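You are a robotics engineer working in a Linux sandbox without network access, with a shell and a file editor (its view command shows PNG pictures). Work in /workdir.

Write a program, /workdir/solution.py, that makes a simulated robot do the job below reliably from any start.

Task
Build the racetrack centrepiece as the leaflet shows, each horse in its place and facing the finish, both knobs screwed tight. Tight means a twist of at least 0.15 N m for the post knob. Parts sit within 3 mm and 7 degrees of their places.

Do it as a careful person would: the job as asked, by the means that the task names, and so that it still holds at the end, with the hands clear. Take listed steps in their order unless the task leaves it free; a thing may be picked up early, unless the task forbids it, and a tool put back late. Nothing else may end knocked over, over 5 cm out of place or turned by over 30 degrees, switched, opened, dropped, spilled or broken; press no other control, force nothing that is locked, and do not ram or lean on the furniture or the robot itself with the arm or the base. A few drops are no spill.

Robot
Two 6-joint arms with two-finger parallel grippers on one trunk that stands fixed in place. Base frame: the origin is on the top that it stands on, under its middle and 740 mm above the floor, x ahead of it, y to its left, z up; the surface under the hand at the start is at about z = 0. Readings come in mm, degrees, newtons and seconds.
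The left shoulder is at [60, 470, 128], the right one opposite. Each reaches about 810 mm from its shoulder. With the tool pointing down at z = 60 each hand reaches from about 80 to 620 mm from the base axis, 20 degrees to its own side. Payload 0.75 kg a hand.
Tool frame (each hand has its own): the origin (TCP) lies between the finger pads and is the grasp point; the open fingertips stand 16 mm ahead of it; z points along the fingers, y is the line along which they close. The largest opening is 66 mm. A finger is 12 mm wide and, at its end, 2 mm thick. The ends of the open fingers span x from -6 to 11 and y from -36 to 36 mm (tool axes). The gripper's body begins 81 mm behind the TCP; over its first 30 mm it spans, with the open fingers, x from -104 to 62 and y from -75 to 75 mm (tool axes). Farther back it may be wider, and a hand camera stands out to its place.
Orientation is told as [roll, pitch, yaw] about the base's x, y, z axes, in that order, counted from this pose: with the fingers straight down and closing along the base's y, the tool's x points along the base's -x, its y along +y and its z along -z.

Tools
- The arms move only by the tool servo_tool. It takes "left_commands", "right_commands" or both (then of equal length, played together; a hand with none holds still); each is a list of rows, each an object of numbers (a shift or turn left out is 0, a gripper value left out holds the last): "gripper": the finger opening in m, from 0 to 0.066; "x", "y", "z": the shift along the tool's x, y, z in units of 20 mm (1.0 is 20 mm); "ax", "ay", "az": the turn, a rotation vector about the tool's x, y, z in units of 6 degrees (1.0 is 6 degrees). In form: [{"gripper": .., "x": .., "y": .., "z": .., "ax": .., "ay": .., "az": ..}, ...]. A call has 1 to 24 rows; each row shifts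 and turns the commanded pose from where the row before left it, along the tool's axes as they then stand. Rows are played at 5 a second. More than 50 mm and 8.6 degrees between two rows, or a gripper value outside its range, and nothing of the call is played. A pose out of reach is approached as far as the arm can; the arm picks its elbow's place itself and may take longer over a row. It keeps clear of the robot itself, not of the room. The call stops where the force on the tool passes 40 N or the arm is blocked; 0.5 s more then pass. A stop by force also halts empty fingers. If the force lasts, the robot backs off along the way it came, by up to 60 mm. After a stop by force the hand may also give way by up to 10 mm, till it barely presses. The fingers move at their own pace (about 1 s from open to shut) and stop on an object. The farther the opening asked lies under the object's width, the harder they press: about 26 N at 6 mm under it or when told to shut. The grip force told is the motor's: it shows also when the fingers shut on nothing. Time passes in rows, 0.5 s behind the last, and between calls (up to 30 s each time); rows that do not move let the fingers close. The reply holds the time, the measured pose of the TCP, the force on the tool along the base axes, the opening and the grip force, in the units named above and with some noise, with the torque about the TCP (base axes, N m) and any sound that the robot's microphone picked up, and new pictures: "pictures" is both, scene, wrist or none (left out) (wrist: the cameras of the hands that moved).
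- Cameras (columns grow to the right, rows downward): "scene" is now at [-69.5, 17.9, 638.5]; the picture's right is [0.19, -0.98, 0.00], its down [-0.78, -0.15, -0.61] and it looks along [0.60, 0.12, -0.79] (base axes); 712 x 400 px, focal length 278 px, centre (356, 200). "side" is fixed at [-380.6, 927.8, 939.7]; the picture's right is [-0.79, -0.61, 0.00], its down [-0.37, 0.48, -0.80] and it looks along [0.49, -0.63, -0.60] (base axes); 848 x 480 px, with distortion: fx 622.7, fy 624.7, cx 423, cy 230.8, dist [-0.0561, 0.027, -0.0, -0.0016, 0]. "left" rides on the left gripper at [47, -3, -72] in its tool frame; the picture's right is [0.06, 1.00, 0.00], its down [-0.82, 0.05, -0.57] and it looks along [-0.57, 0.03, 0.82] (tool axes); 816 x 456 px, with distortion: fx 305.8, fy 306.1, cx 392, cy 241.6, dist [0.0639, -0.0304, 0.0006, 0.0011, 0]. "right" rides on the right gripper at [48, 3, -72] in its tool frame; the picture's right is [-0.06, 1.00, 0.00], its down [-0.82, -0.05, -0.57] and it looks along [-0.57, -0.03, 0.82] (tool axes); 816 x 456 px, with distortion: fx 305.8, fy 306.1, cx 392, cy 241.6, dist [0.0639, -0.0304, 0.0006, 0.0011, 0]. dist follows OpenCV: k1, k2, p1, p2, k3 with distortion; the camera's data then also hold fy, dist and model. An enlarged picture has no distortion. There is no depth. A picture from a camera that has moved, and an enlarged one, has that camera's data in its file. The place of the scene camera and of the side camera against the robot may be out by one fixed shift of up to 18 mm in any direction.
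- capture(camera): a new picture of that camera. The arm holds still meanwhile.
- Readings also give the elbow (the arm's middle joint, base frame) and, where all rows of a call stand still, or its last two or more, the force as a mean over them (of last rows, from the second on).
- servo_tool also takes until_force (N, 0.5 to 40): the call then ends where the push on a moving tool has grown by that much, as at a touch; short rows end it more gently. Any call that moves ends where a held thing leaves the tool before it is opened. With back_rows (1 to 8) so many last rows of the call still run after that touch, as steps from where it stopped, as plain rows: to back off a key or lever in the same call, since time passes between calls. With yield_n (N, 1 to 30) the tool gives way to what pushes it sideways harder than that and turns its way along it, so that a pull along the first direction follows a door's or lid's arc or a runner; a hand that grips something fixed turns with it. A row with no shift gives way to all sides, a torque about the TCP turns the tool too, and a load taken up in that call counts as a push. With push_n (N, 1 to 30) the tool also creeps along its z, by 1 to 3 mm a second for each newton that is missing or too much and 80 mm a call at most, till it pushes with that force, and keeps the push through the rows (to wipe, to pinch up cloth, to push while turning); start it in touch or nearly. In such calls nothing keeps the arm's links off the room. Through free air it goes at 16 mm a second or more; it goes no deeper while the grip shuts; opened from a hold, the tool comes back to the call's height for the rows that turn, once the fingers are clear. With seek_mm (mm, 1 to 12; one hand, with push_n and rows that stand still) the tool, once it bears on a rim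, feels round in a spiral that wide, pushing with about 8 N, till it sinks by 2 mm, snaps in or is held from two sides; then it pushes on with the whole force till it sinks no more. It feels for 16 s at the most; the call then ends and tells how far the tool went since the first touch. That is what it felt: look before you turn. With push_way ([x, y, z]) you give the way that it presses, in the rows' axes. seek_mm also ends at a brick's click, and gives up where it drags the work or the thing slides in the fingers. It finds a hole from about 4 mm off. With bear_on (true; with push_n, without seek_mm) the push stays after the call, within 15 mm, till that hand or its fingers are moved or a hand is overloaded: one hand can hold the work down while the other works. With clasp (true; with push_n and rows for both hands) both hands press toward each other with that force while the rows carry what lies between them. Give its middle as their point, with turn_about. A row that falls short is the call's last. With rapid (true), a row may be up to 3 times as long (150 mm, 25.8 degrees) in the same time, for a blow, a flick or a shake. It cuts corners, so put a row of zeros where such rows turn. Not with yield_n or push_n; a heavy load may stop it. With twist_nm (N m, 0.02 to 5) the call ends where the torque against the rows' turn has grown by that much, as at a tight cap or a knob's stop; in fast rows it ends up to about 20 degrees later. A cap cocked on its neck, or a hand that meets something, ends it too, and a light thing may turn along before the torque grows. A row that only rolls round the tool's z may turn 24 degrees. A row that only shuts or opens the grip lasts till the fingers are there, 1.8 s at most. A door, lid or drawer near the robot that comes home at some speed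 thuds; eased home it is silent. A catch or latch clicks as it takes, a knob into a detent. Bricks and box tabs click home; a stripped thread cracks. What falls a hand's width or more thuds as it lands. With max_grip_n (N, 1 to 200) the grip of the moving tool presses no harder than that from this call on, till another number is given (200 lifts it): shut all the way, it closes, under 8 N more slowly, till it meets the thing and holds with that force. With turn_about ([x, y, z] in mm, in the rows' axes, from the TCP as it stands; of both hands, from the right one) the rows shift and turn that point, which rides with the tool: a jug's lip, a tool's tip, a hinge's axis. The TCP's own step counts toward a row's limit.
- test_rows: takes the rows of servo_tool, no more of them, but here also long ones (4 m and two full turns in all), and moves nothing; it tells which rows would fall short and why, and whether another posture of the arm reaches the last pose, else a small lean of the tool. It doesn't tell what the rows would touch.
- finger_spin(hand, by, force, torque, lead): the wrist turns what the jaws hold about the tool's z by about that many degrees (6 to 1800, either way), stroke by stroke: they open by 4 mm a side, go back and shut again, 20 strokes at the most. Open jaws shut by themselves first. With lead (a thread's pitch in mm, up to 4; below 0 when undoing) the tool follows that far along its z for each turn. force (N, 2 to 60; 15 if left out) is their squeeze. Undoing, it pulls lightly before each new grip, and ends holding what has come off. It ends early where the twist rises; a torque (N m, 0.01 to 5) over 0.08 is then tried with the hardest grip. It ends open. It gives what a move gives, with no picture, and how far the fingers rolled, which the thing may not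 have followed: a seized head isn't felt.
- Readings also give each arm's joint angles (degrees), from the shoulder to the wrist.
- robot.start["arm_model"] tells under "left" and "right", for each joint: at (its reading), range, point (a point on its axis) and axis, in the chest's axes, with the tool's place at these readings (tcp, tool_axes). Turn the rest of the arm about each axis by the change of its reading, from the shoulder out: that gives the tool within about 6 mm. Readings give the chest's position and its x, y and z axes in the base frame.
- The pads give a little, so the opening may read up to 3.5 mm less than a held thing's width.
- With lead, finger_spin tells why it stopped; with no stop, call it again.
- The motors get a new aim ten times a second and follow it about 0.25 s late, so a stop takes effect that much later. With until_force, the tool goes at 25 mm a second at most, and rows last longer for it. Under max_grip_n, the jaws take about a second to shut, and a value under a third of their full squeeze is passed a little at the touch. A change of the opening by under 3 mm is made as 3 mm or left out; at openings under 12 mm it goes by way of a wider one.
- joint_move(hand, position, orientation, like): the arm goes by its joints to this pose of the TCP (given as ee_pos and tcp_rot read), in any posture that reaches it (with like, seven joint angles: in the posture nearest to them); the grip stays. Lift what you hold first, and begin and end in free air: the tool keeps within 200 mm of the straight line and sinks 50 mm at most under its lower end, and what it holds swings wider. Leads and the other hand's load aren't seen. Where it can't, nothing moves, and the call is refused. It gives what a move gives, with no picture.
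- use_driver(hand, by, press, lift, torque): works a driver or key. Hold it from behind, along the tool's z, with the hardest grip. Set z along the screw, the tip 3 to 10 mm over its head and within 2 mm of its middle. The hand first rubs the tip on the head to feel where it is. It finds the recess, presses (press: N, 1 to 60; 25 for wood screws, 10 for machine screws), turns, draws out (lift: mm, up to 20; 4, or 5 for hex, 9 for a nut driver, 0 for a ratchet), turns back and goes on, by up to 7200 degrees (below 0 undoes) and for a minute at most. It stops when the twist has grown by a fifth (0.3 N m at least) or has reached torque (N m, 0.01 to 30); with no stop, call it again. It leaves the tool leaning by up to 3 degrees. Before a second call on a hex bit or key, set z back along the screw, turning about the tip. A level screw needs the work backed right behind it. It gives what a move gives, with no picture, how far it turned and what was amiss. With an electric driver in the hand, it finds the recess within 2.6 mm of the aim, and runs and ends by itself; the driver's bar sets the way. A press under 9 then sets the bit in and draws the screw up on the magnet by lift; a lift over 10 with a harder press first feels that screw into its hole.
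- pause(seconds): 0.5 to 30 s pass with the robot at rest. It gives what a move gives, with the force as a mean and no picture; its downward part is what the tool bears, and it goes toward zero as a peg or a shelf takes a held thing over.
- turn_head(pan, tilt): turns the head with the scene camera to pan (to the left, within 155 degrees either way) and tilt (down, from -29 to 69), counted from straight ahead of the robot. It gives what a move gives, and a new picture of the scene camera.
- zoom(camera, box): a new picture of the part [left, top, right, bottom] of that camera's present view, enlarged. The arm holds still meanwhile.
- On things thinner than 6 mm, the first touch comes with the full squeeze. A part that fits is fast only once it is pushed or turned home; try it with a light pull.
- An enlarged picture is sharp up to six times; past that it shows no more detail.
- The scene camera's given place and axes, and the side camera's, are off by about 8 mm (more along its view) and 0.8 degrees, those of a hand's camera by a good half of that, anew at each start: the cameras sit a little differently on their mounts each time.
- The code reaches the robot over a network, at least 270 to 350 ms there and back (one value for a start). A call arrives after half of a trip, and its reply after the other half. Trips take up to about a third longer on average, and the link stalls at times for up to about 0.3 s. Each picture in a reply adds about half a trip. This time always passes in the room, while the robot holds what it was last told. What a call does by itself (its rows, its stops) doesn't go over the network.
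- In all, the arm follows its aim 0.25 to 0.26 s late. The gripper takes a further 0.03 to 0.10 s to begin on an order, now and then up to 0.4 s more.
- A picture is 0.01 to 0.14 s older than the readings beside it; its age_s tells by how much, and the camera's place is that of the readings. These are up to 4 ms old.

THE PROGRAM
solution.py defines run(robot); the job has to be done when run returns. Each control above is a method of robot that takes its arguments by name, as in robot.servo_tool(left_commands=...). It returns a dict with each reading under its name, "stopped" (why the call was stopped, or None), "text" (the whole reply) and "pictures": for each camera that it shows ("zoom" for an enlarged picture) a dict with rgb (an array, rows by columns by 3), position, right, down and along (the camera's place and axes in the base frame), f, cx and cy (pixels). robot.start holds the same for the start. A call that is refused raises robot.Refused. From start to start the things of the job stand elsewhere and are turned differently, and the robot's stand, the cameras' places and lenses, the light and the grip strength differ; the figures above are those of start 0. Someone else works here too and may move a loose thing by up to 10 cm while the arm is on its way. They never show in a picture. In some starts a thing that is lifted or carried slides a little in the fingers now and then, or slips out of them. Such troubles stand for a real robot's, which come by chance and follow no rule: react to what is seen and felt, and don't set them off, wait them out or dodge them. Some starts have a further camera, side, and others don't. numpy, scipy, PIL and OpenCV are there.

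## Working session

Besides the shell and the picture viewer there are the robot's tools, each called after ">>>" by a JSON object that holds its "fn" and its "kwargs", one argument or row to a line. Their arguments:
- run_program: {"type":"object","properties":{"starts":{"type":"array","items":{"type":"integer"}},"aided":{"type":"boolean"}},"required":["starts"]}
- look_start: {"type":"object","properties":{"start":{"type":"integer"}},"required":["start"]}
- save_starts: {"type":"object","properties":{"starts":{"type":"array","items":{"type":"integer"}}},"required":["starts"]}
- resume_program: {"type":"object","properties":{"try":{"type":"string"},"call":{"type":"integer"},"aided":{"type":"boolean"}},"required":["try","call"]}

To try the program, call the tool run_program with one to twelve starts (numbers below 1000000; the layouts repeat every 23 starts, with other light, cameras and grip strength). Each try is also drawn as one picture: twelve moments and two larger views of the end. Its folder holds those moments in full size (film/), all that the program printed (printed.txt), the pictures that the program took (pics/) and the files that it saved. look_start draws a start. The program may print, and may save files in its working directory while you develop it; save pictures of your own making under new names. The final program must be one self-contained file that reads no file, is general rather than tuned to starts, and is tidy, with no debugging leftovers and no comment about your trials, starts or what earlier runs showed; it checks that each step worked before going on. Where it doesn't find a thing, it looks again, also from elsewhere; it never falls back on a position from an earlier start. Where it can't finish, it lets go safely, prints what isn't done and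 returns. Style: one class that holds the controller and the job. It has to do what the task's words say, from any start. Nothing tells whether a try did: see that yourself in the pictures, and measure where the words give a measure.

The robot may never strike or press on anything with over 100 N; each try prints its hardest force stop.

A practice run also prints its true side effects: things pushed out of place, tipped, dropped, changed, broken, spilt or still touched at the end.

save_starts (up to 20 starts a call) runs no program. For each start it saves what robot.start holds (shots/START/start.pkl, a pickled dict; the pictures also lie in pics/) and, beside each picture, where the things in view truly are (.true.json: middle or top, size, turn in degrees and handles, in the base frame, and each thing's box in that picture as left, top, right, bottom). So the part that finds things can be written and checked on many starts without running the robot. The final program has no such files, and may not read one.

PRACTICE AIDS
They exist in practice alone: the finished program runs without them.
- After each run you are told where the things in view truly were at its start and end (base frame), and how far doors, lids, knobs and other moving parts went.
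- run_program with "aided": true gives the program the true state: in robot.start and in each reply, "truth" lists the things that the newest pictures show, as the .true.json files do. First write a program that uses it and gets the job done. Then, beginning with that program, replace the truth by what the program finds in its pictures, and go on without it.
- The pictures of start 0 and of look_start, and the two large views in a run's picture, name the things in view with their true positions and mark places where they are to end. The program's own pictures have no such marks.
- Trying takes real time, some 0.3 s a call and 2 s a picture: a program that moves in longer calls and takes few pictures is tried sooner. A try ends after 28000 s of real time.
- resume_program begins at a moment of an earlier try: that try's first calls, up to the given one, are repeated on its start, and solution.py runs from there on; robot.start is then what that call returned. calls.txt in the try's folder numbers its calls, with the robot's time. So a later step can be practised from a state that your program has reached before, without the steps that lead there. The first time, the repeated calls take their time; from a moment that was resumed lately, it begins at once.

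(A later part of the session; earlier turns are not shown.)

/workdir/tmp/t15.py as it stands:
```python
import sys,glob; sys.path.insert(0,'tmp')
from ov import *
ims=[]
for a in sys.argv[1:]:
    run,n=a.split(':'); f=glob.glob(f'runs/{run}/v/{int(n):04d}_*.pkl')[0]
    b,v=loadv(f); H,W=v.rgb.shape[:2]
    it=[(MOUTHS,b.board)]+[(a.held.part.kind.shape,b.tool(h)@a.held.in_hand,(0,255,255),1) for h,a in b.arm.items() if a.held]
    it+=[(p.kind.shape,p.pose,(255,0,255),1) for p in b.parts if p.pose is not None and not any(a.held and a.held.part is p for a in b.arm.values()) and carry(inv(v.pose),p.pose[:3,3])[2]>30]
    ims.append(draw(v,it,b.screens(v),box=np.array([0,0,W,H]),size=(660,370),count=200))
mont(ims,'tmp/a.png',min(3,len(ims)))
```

```bash
cd /workdir && grep -n "SPIN\|OFF\|dip \|MOVE\|PICK\|TROUBLE" runs/015_start29/log.txt | cut -c1-250 | sed -n 18,50p; python3 tmp/t15.py 015_start29:257 015_start29:258 015_start29:259 015_start29:262 015_start29:263 015_start29:264
```

```text
75:  dip [1.08 0.79 8.96] [4.4, 3.9, 15.2]
81:  [264] OFF miss 1.52 height 8.23 [ 1.36 -0.79  8.22  0.08  1.08  0.04]
85:SPIN [  0.97  -1.17  -1.48   1.33  -0.13 127.25] 468.9 the grip shut on nothing ['t: 468.9', 'heard: thud', 'fingers rolled: 130.0', 'strokes: 2', 'stopped: the grip shut on nothing'] [{'name': 'post knob', 'centre': [411.0, -163.0, 36.0], 'size':
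87:SPIN [-0.  0.  0.  0. -0.  0.] 471.1 the jaws are shut, and hold nothing ['t: 471.1', 'fingers rolled: 0.0', 'strokes: 0', 'stopped: the jaws are shut, and hold nothing'] [{'name': 'post knob', 'centre': [411.0, -163.0, 36.0], 'size': [25.0, 25.0,
89:SPIN [-0.  0.  0.  0. -0.  0.] 473.4 the jaws are shut, and hold nothing ['t: 473.4', 'fingers rolled: 0.0', 'strokes: 0', 'stopped: the jaws are shut, and hold nothing'] [{'name': 'post knob', 'centre': [411.0, -163.0, 36.0], 'size': [25.0, 25.0,
91:SPIN [-0.  0.  0.  0. -0.  0.] 475.7 the jaws are shut, and hold nothing ['t: 475.7', 'fingers rolled: 0.0', 'strokes: 0', 'stopped: the jaws are shut, and hold nothing'] [{'name': 'post knob', 'centre': [411.0, -163.0, 36.0], 'size': [25.0, 25.0,
97:TROUBLE the knob does not sit
98:[287] PICK knob left slant 27 cost 7.9 at [385.93 -18.77  34.17] t 490.3
105:[294] MOVE left cost 8.1 handover t 507.4
113:[307] MOVE right cost 0.1 goal t 531.9
119:  [312] OFF miss 2.43 height 22.42 [ 0.17 -2.4  22.42 -0.89 -0.57 -0.45]
121:  dip [-0.55 -0.1   5.76] [-1.4, -1.3, 8.3]
127:  [317] OFF miss 0.39 height 5.03 [ 0.26  0.29  5.03  0.2  -0.21 -0.07]
130:SPIN [  1.71   2.07  -9.52   1.35  -0.17 138.6 ] 630.3 None ['t: 630.3', 'fingers rolled: 557.0', 'strokes: 6'] [{'name': 'post knob', 'centre': [411.0, -163.0, 36.0], 'size': [25.0, 25.0, 31.0], 'yaw': -8.0, 'tilt': 161, 'foot_top_z': [16.0, 55.
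132:SPIN [ -0.13  -2.32  -5.92  -0.27   0.1  -64.24] 689.6 the grip shut on nothing ['t: 689.6', 'fingers rolled: 530.0', 'strokes: 4', 'stopped: the grip shut on nothing'] [{'name': 'post knob', 'centre': [411.0, -163.0, 36.0], 'size': [25.0, 25.0, 
134:SPIN [ 0.  0.  0.  0. -0.  0.] 691.9 the jaws are shut, and hold nothing ['t: 691.9', 'fingers rolled: 0.0', 'strokes: 0', 'stopped: the jaws are shut, and hold nothing'] [{'name': 'post knob', 'centre': [411.0, -163.0, 36.0], 'size': [25.0, 25.0
136:SPIN [ 0.  0.  0.  0. -0.  0.] 694.1 the jaws are shut, and hold nothing ['t: 694.1', 'fingers rolled: 0.0', 'strokes: 0', 'stopped: the jaws are shut, and hold nothing'] [{'name': 'post knob', 'centre': [411.0, -163.0, 36.0], 'size': [25.0, 25.0
142:TROUBLE no knob was found within reach
143:TROUBLE no knob was found within reach
144:TROUBLE no knob was found within reach
145:TROUBLE no knob was found within reach
146:TROUBLE no knob was found within reach
147:TROUBLE no knob was found within reach
148:TROUBLE no knob was found within reach
149:TROUBLE no knob was found within reach
150:TROUBLE no knob was found within reach
151:TROUBLE no knob was found within reach
152:TROUBLE no knob was found within reach
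153:TROUBLE no knob was found within reach
154:TROUBLE no knob was found within reach
155:TROUBLE no knob was found within reach
156:TROUBLE no knob was found within reach
157:TROUBLE no knob was found within reach
```

View /workdir/tmp/a.png

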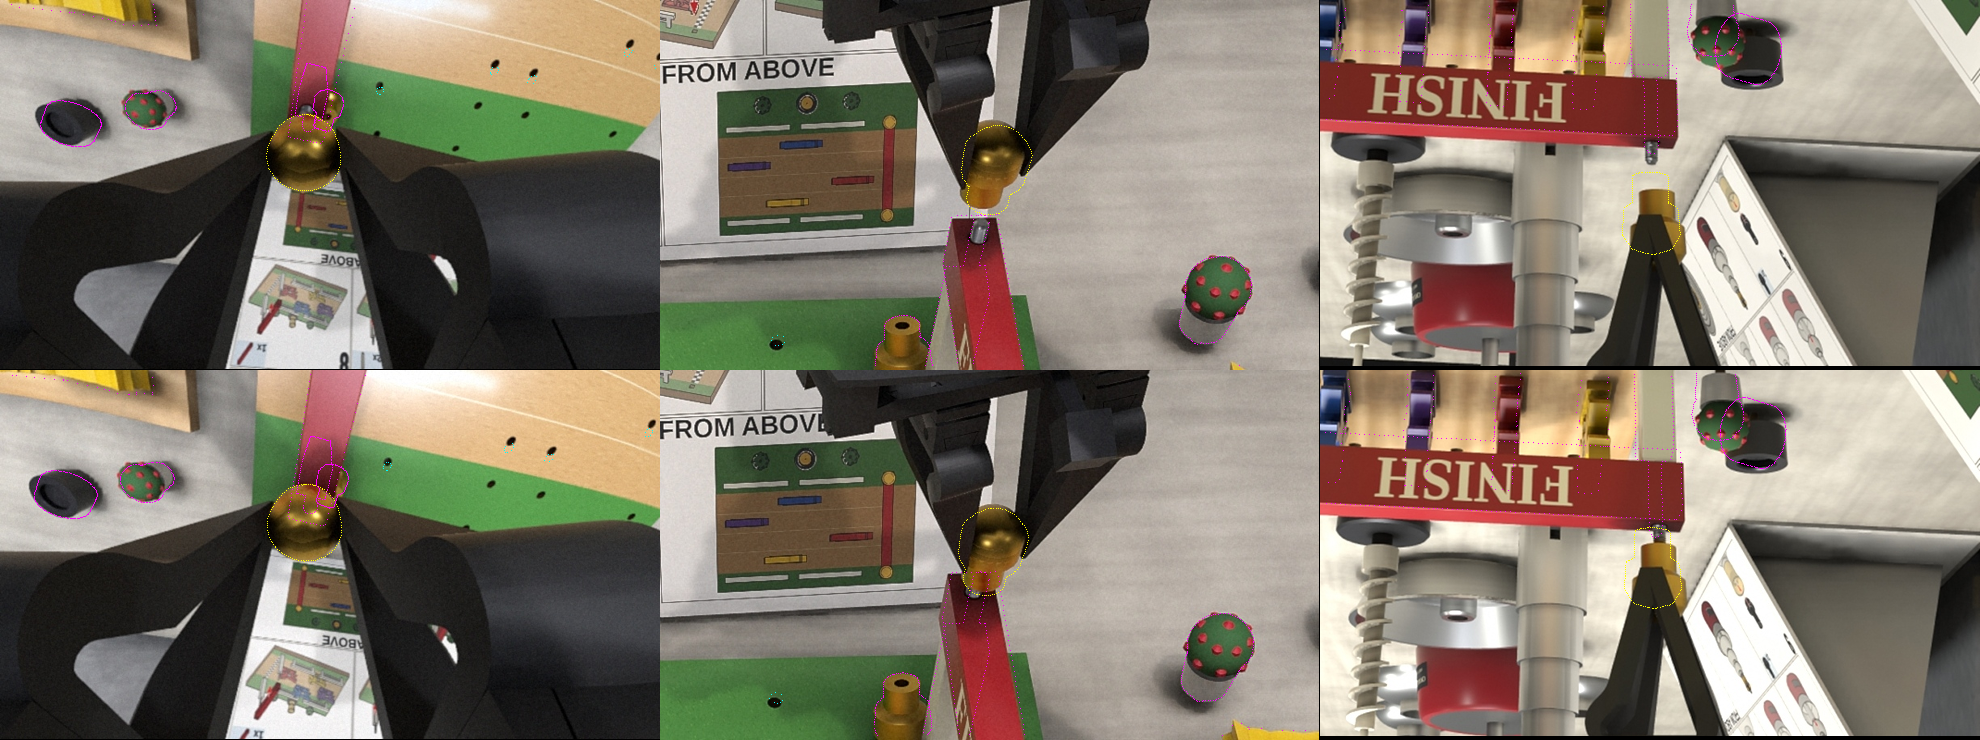

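```bash
cd /workdir && sed -n 113,141p runs/015_start29/log.txt | cut -c1-200; ls runs/015_start29/v | tail -12; python3 tmp/t15.py 015_start29:315 015_start29:316 015_start29:317 015_start29:325 015_start29:326 015_start29:327
```

```text
[307] MOVE right cost 0.1 goal t 531.9
  board [(41, 0.51), (17, 0.11), (64, 0.8), (139, 0.81)] [-0.53  0.07  0.    0.    0.   -0.16]
  error [(86, 0.93), (95, 0.88), (87, 0.92)] [-2.37 -0.9  -0.09 -0.09  0.03  0.62] [0.2  0.16 0.45]
  error [(86, 0.64), (386, 0.5)] [-0.08  0.9   0.7  -0.06 -0.05 -0.09] [0.27 2.06 0.59]
  held 0.60 [(86, 0.76), (48, 0.89), (54, 0.16)] [ 0.45  0.11 -0.51 -0.55 -0.85 -0.03] [0.2  0.2  0.32 1.18 1.09 0.99]
    far [(52, 0.91), (52, 0.18)] [-0.28  0.22  0.15] [0.25 0.26 0.29]
  [312] OFF miss 2.43 height 22.42 [ 0.17 -2.4  22.42 -0.89 -0.57 -0.45]
  settle [ 0.45 -0.78 -1.04] 0.90
  dip [-0.55 -0.1   5.76] [-1.4, -1.3, 8.3]
  board [(44, 0.58), (17, 0.16), (43, 0.87), (111, 0.8)] [ 0.24 -0.43  0.    0.    0.   -0.04]
  error [(66, 0.93), (88, 0.91), (73, 0.93)] [-2.6  -0.62 -0.1  -0.04  0.    0.67] [0.21 0.16 0.43]
  error [(90, 0.72), (386, 0.48)] [-0.75  0.14  0.52 -0.05 -0.1  -0.1 ] [0.25 2.07 0.59]
  held 0.56 [(86, 0.68), (43, 0.76), (60, 0.27)] [-0.23 -0.09  0.74 -0.45  0.1  -0.05] [0.18 0.2  0.25 1.2  1.05 0.99]
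    far [(47, 0.84), (56, 0.28)] [-0.46  0.16 -0.02] [0.24 0.28 0.24]
  [317] OFF miss 0.39 height 5.03 [ 0.26  0.29  5.03  0.2  -0.21 -0.07]
CHECKPOINT knob317 call 317 t 543.0
6.02 times; it has an f, cx and cy of its own
SPIN [  1.71   2.07  -9.52   1.35  -0.17 138.6 ] 630.3 None ['t: 630.3', 'fingers rolled: 557.0', 'strokes: 6'] [{'name': 'post knob', 'centre': [411.0, -163.0, 36.0], 'size': [25.0, 25.0, 31.0], 'yaw
STOP 319 finger_spin the grip shut on nothing
SPIN [ -0.13  -2.32  -5.92  -0.27   0.1  -64.24] 689.6 the grip shut on nothing ['t: 689.6', 'fingers rolled: 530.0', 'strokes: 4', 'stopped: the grip shut on nothing'] [{'name': 'post knob', 'centre'
STOP 320 finger_spin the jaws are shut, and hold nothing
SPIN [ 0.  0.  0.  0. -0.  0.] 691.9 the jaws are shut, and hold nothing ['t: 691.9', 'fingers rolled: 0.0', 'strokes: 0', 'stopped: the jaws are shut, and hold nothing'] [{'name': 'post knob', 'centr
STOP 321 finger_spin the jaws are shut, and hold nothing
SPIN [ 0.  0.  0.  0. -0.  0.] 694.1 the jaws are shut, and hold nothing ['t: 694.1', 'fingers rolled: 0.0', 'strokes: 0', 'stopped: the jaws are shut, and hold nothing'] [{'name': 'post knob', 'centr
  board [(45, 0.67), (17, 0.06), (45, 0.52), (139, 0.78)] [0.24 0.42 0.   0.   0.   0.27]
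  error [(80, 0.6), (37, 0.2), (43, 0.57), (238, 0.67)] [-0.26 -1.16 -0.32 -0.2   0.04  0.31] [0.26 0.23 0.64]
  error [(92, 0.76), (375, 0.51)] [-0.44  1.56 -0.05 -0.05 -0.08  0.09] [0.25 2.05 0.59]
  put 0.48 [(102, 0.18), (114, 0.89), (112, 0.29)] [-0.46  0.17  1.29  0.78 -0.46  0.15]
  truth [411.0, -163.0, 36.0] -8.0 161 want [ 394.4 -170.5  145.6]
0297_left.pkl
0300_right.pkl
0307_right.pkl
0310_right.pkl
0311_zscene.pkl
0312_zleft.pkl
0315_right.pkl
0316_zscene.pkl
0317_zleft.pkl
0325_right.pkl
0326_zscene.pkl
0327_zleft.pkl
```

View /workdir/tmp/a.png

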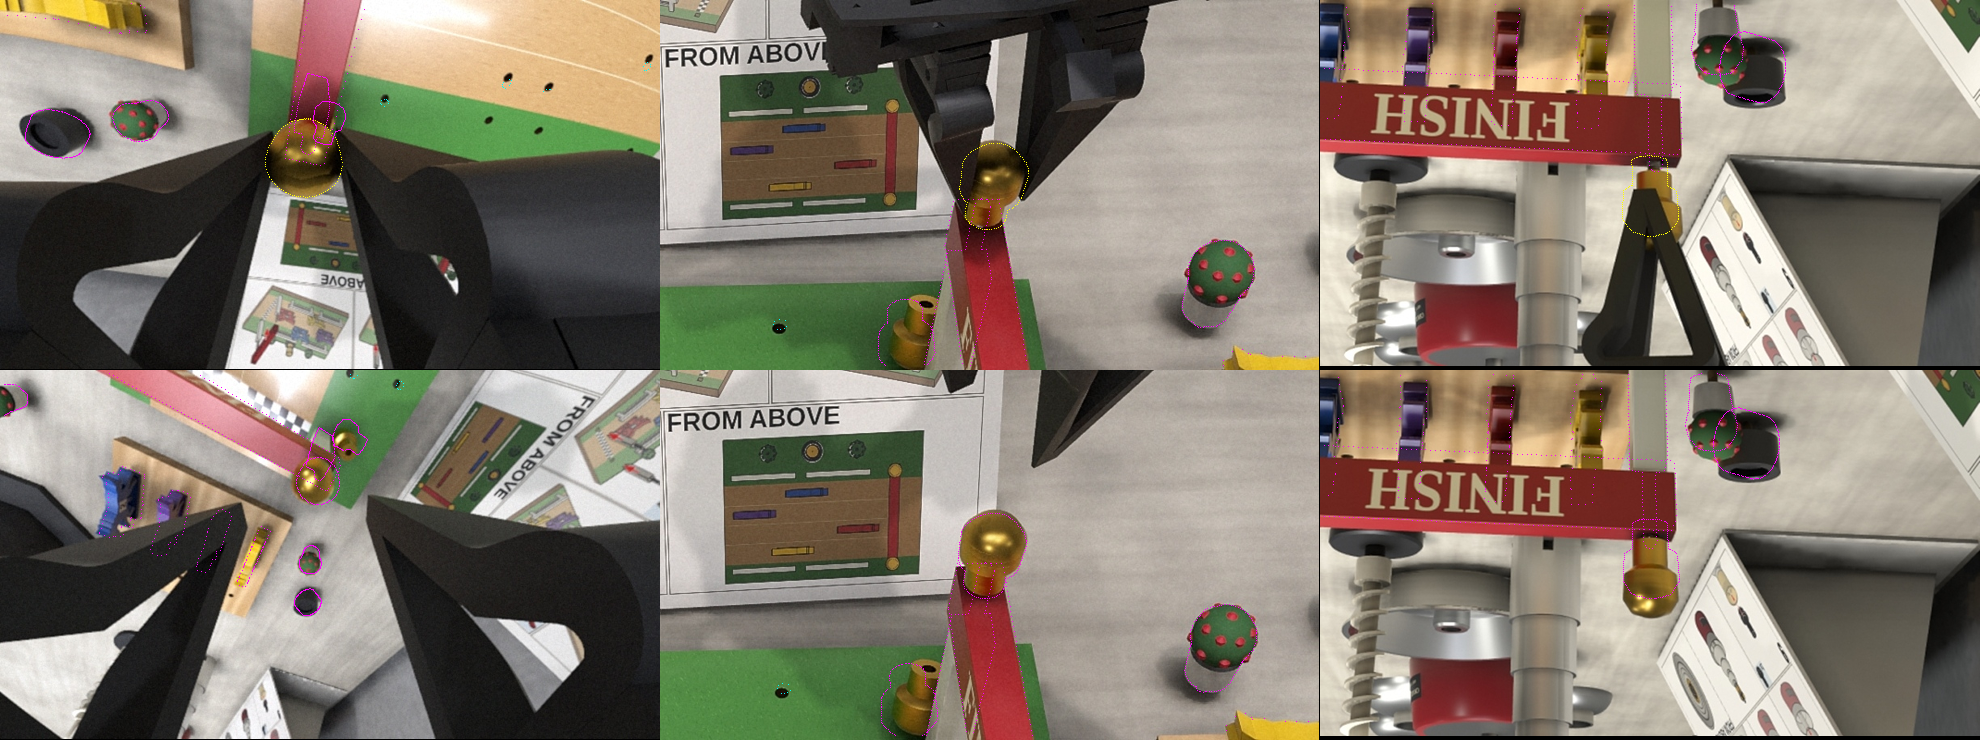

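```bash
cd /workdir && wc -l src/*.py exp/*.py dev.py && cat mk.sh mkx.sh
```

```text
    55 src/00_head.py
   131 src/01_geom.py
   248 src/02_shapes.py
   224 src/03_vision.py
   238 src/10_core.py
   180 src/20_calib.py
   135 src/30_plan.py
   119 src/40_find.py
   144 src/50_hold.py
   241 src/60_move.py
    50 src/70_job.py
    23 exp/common.py
    16 exp/e1.py
    23 exp/e10.py
     3 exp/e11.py
    25 exp/e2.py
    45 exp/e3.py
    31 exp/e4.py
    11 exp/e5.py
    29 exp/e6.py
    15 exp/e7.py
    31 exp/e8.py
    14 exp/e9.py
    19 exp/k0.py
    44 exp/lib0.py
    62 exp/v0.py
    57 dev.py
  2213 total
#!/bin/bash
cd /workdir
cat $(ls src/*.py | grep -v 99_) > lib.py
if [ -z "$1" ]; then cat src/*.py > solution.py; else cat lib.py dev.py $1 > solution.py; fi
python3 -m py_compile solution.py
#!/bin/bash
cd /workdir; cat exp/common.py exp/$1.py > tmp/e.py; ./mk.sh tmp/e.py
```

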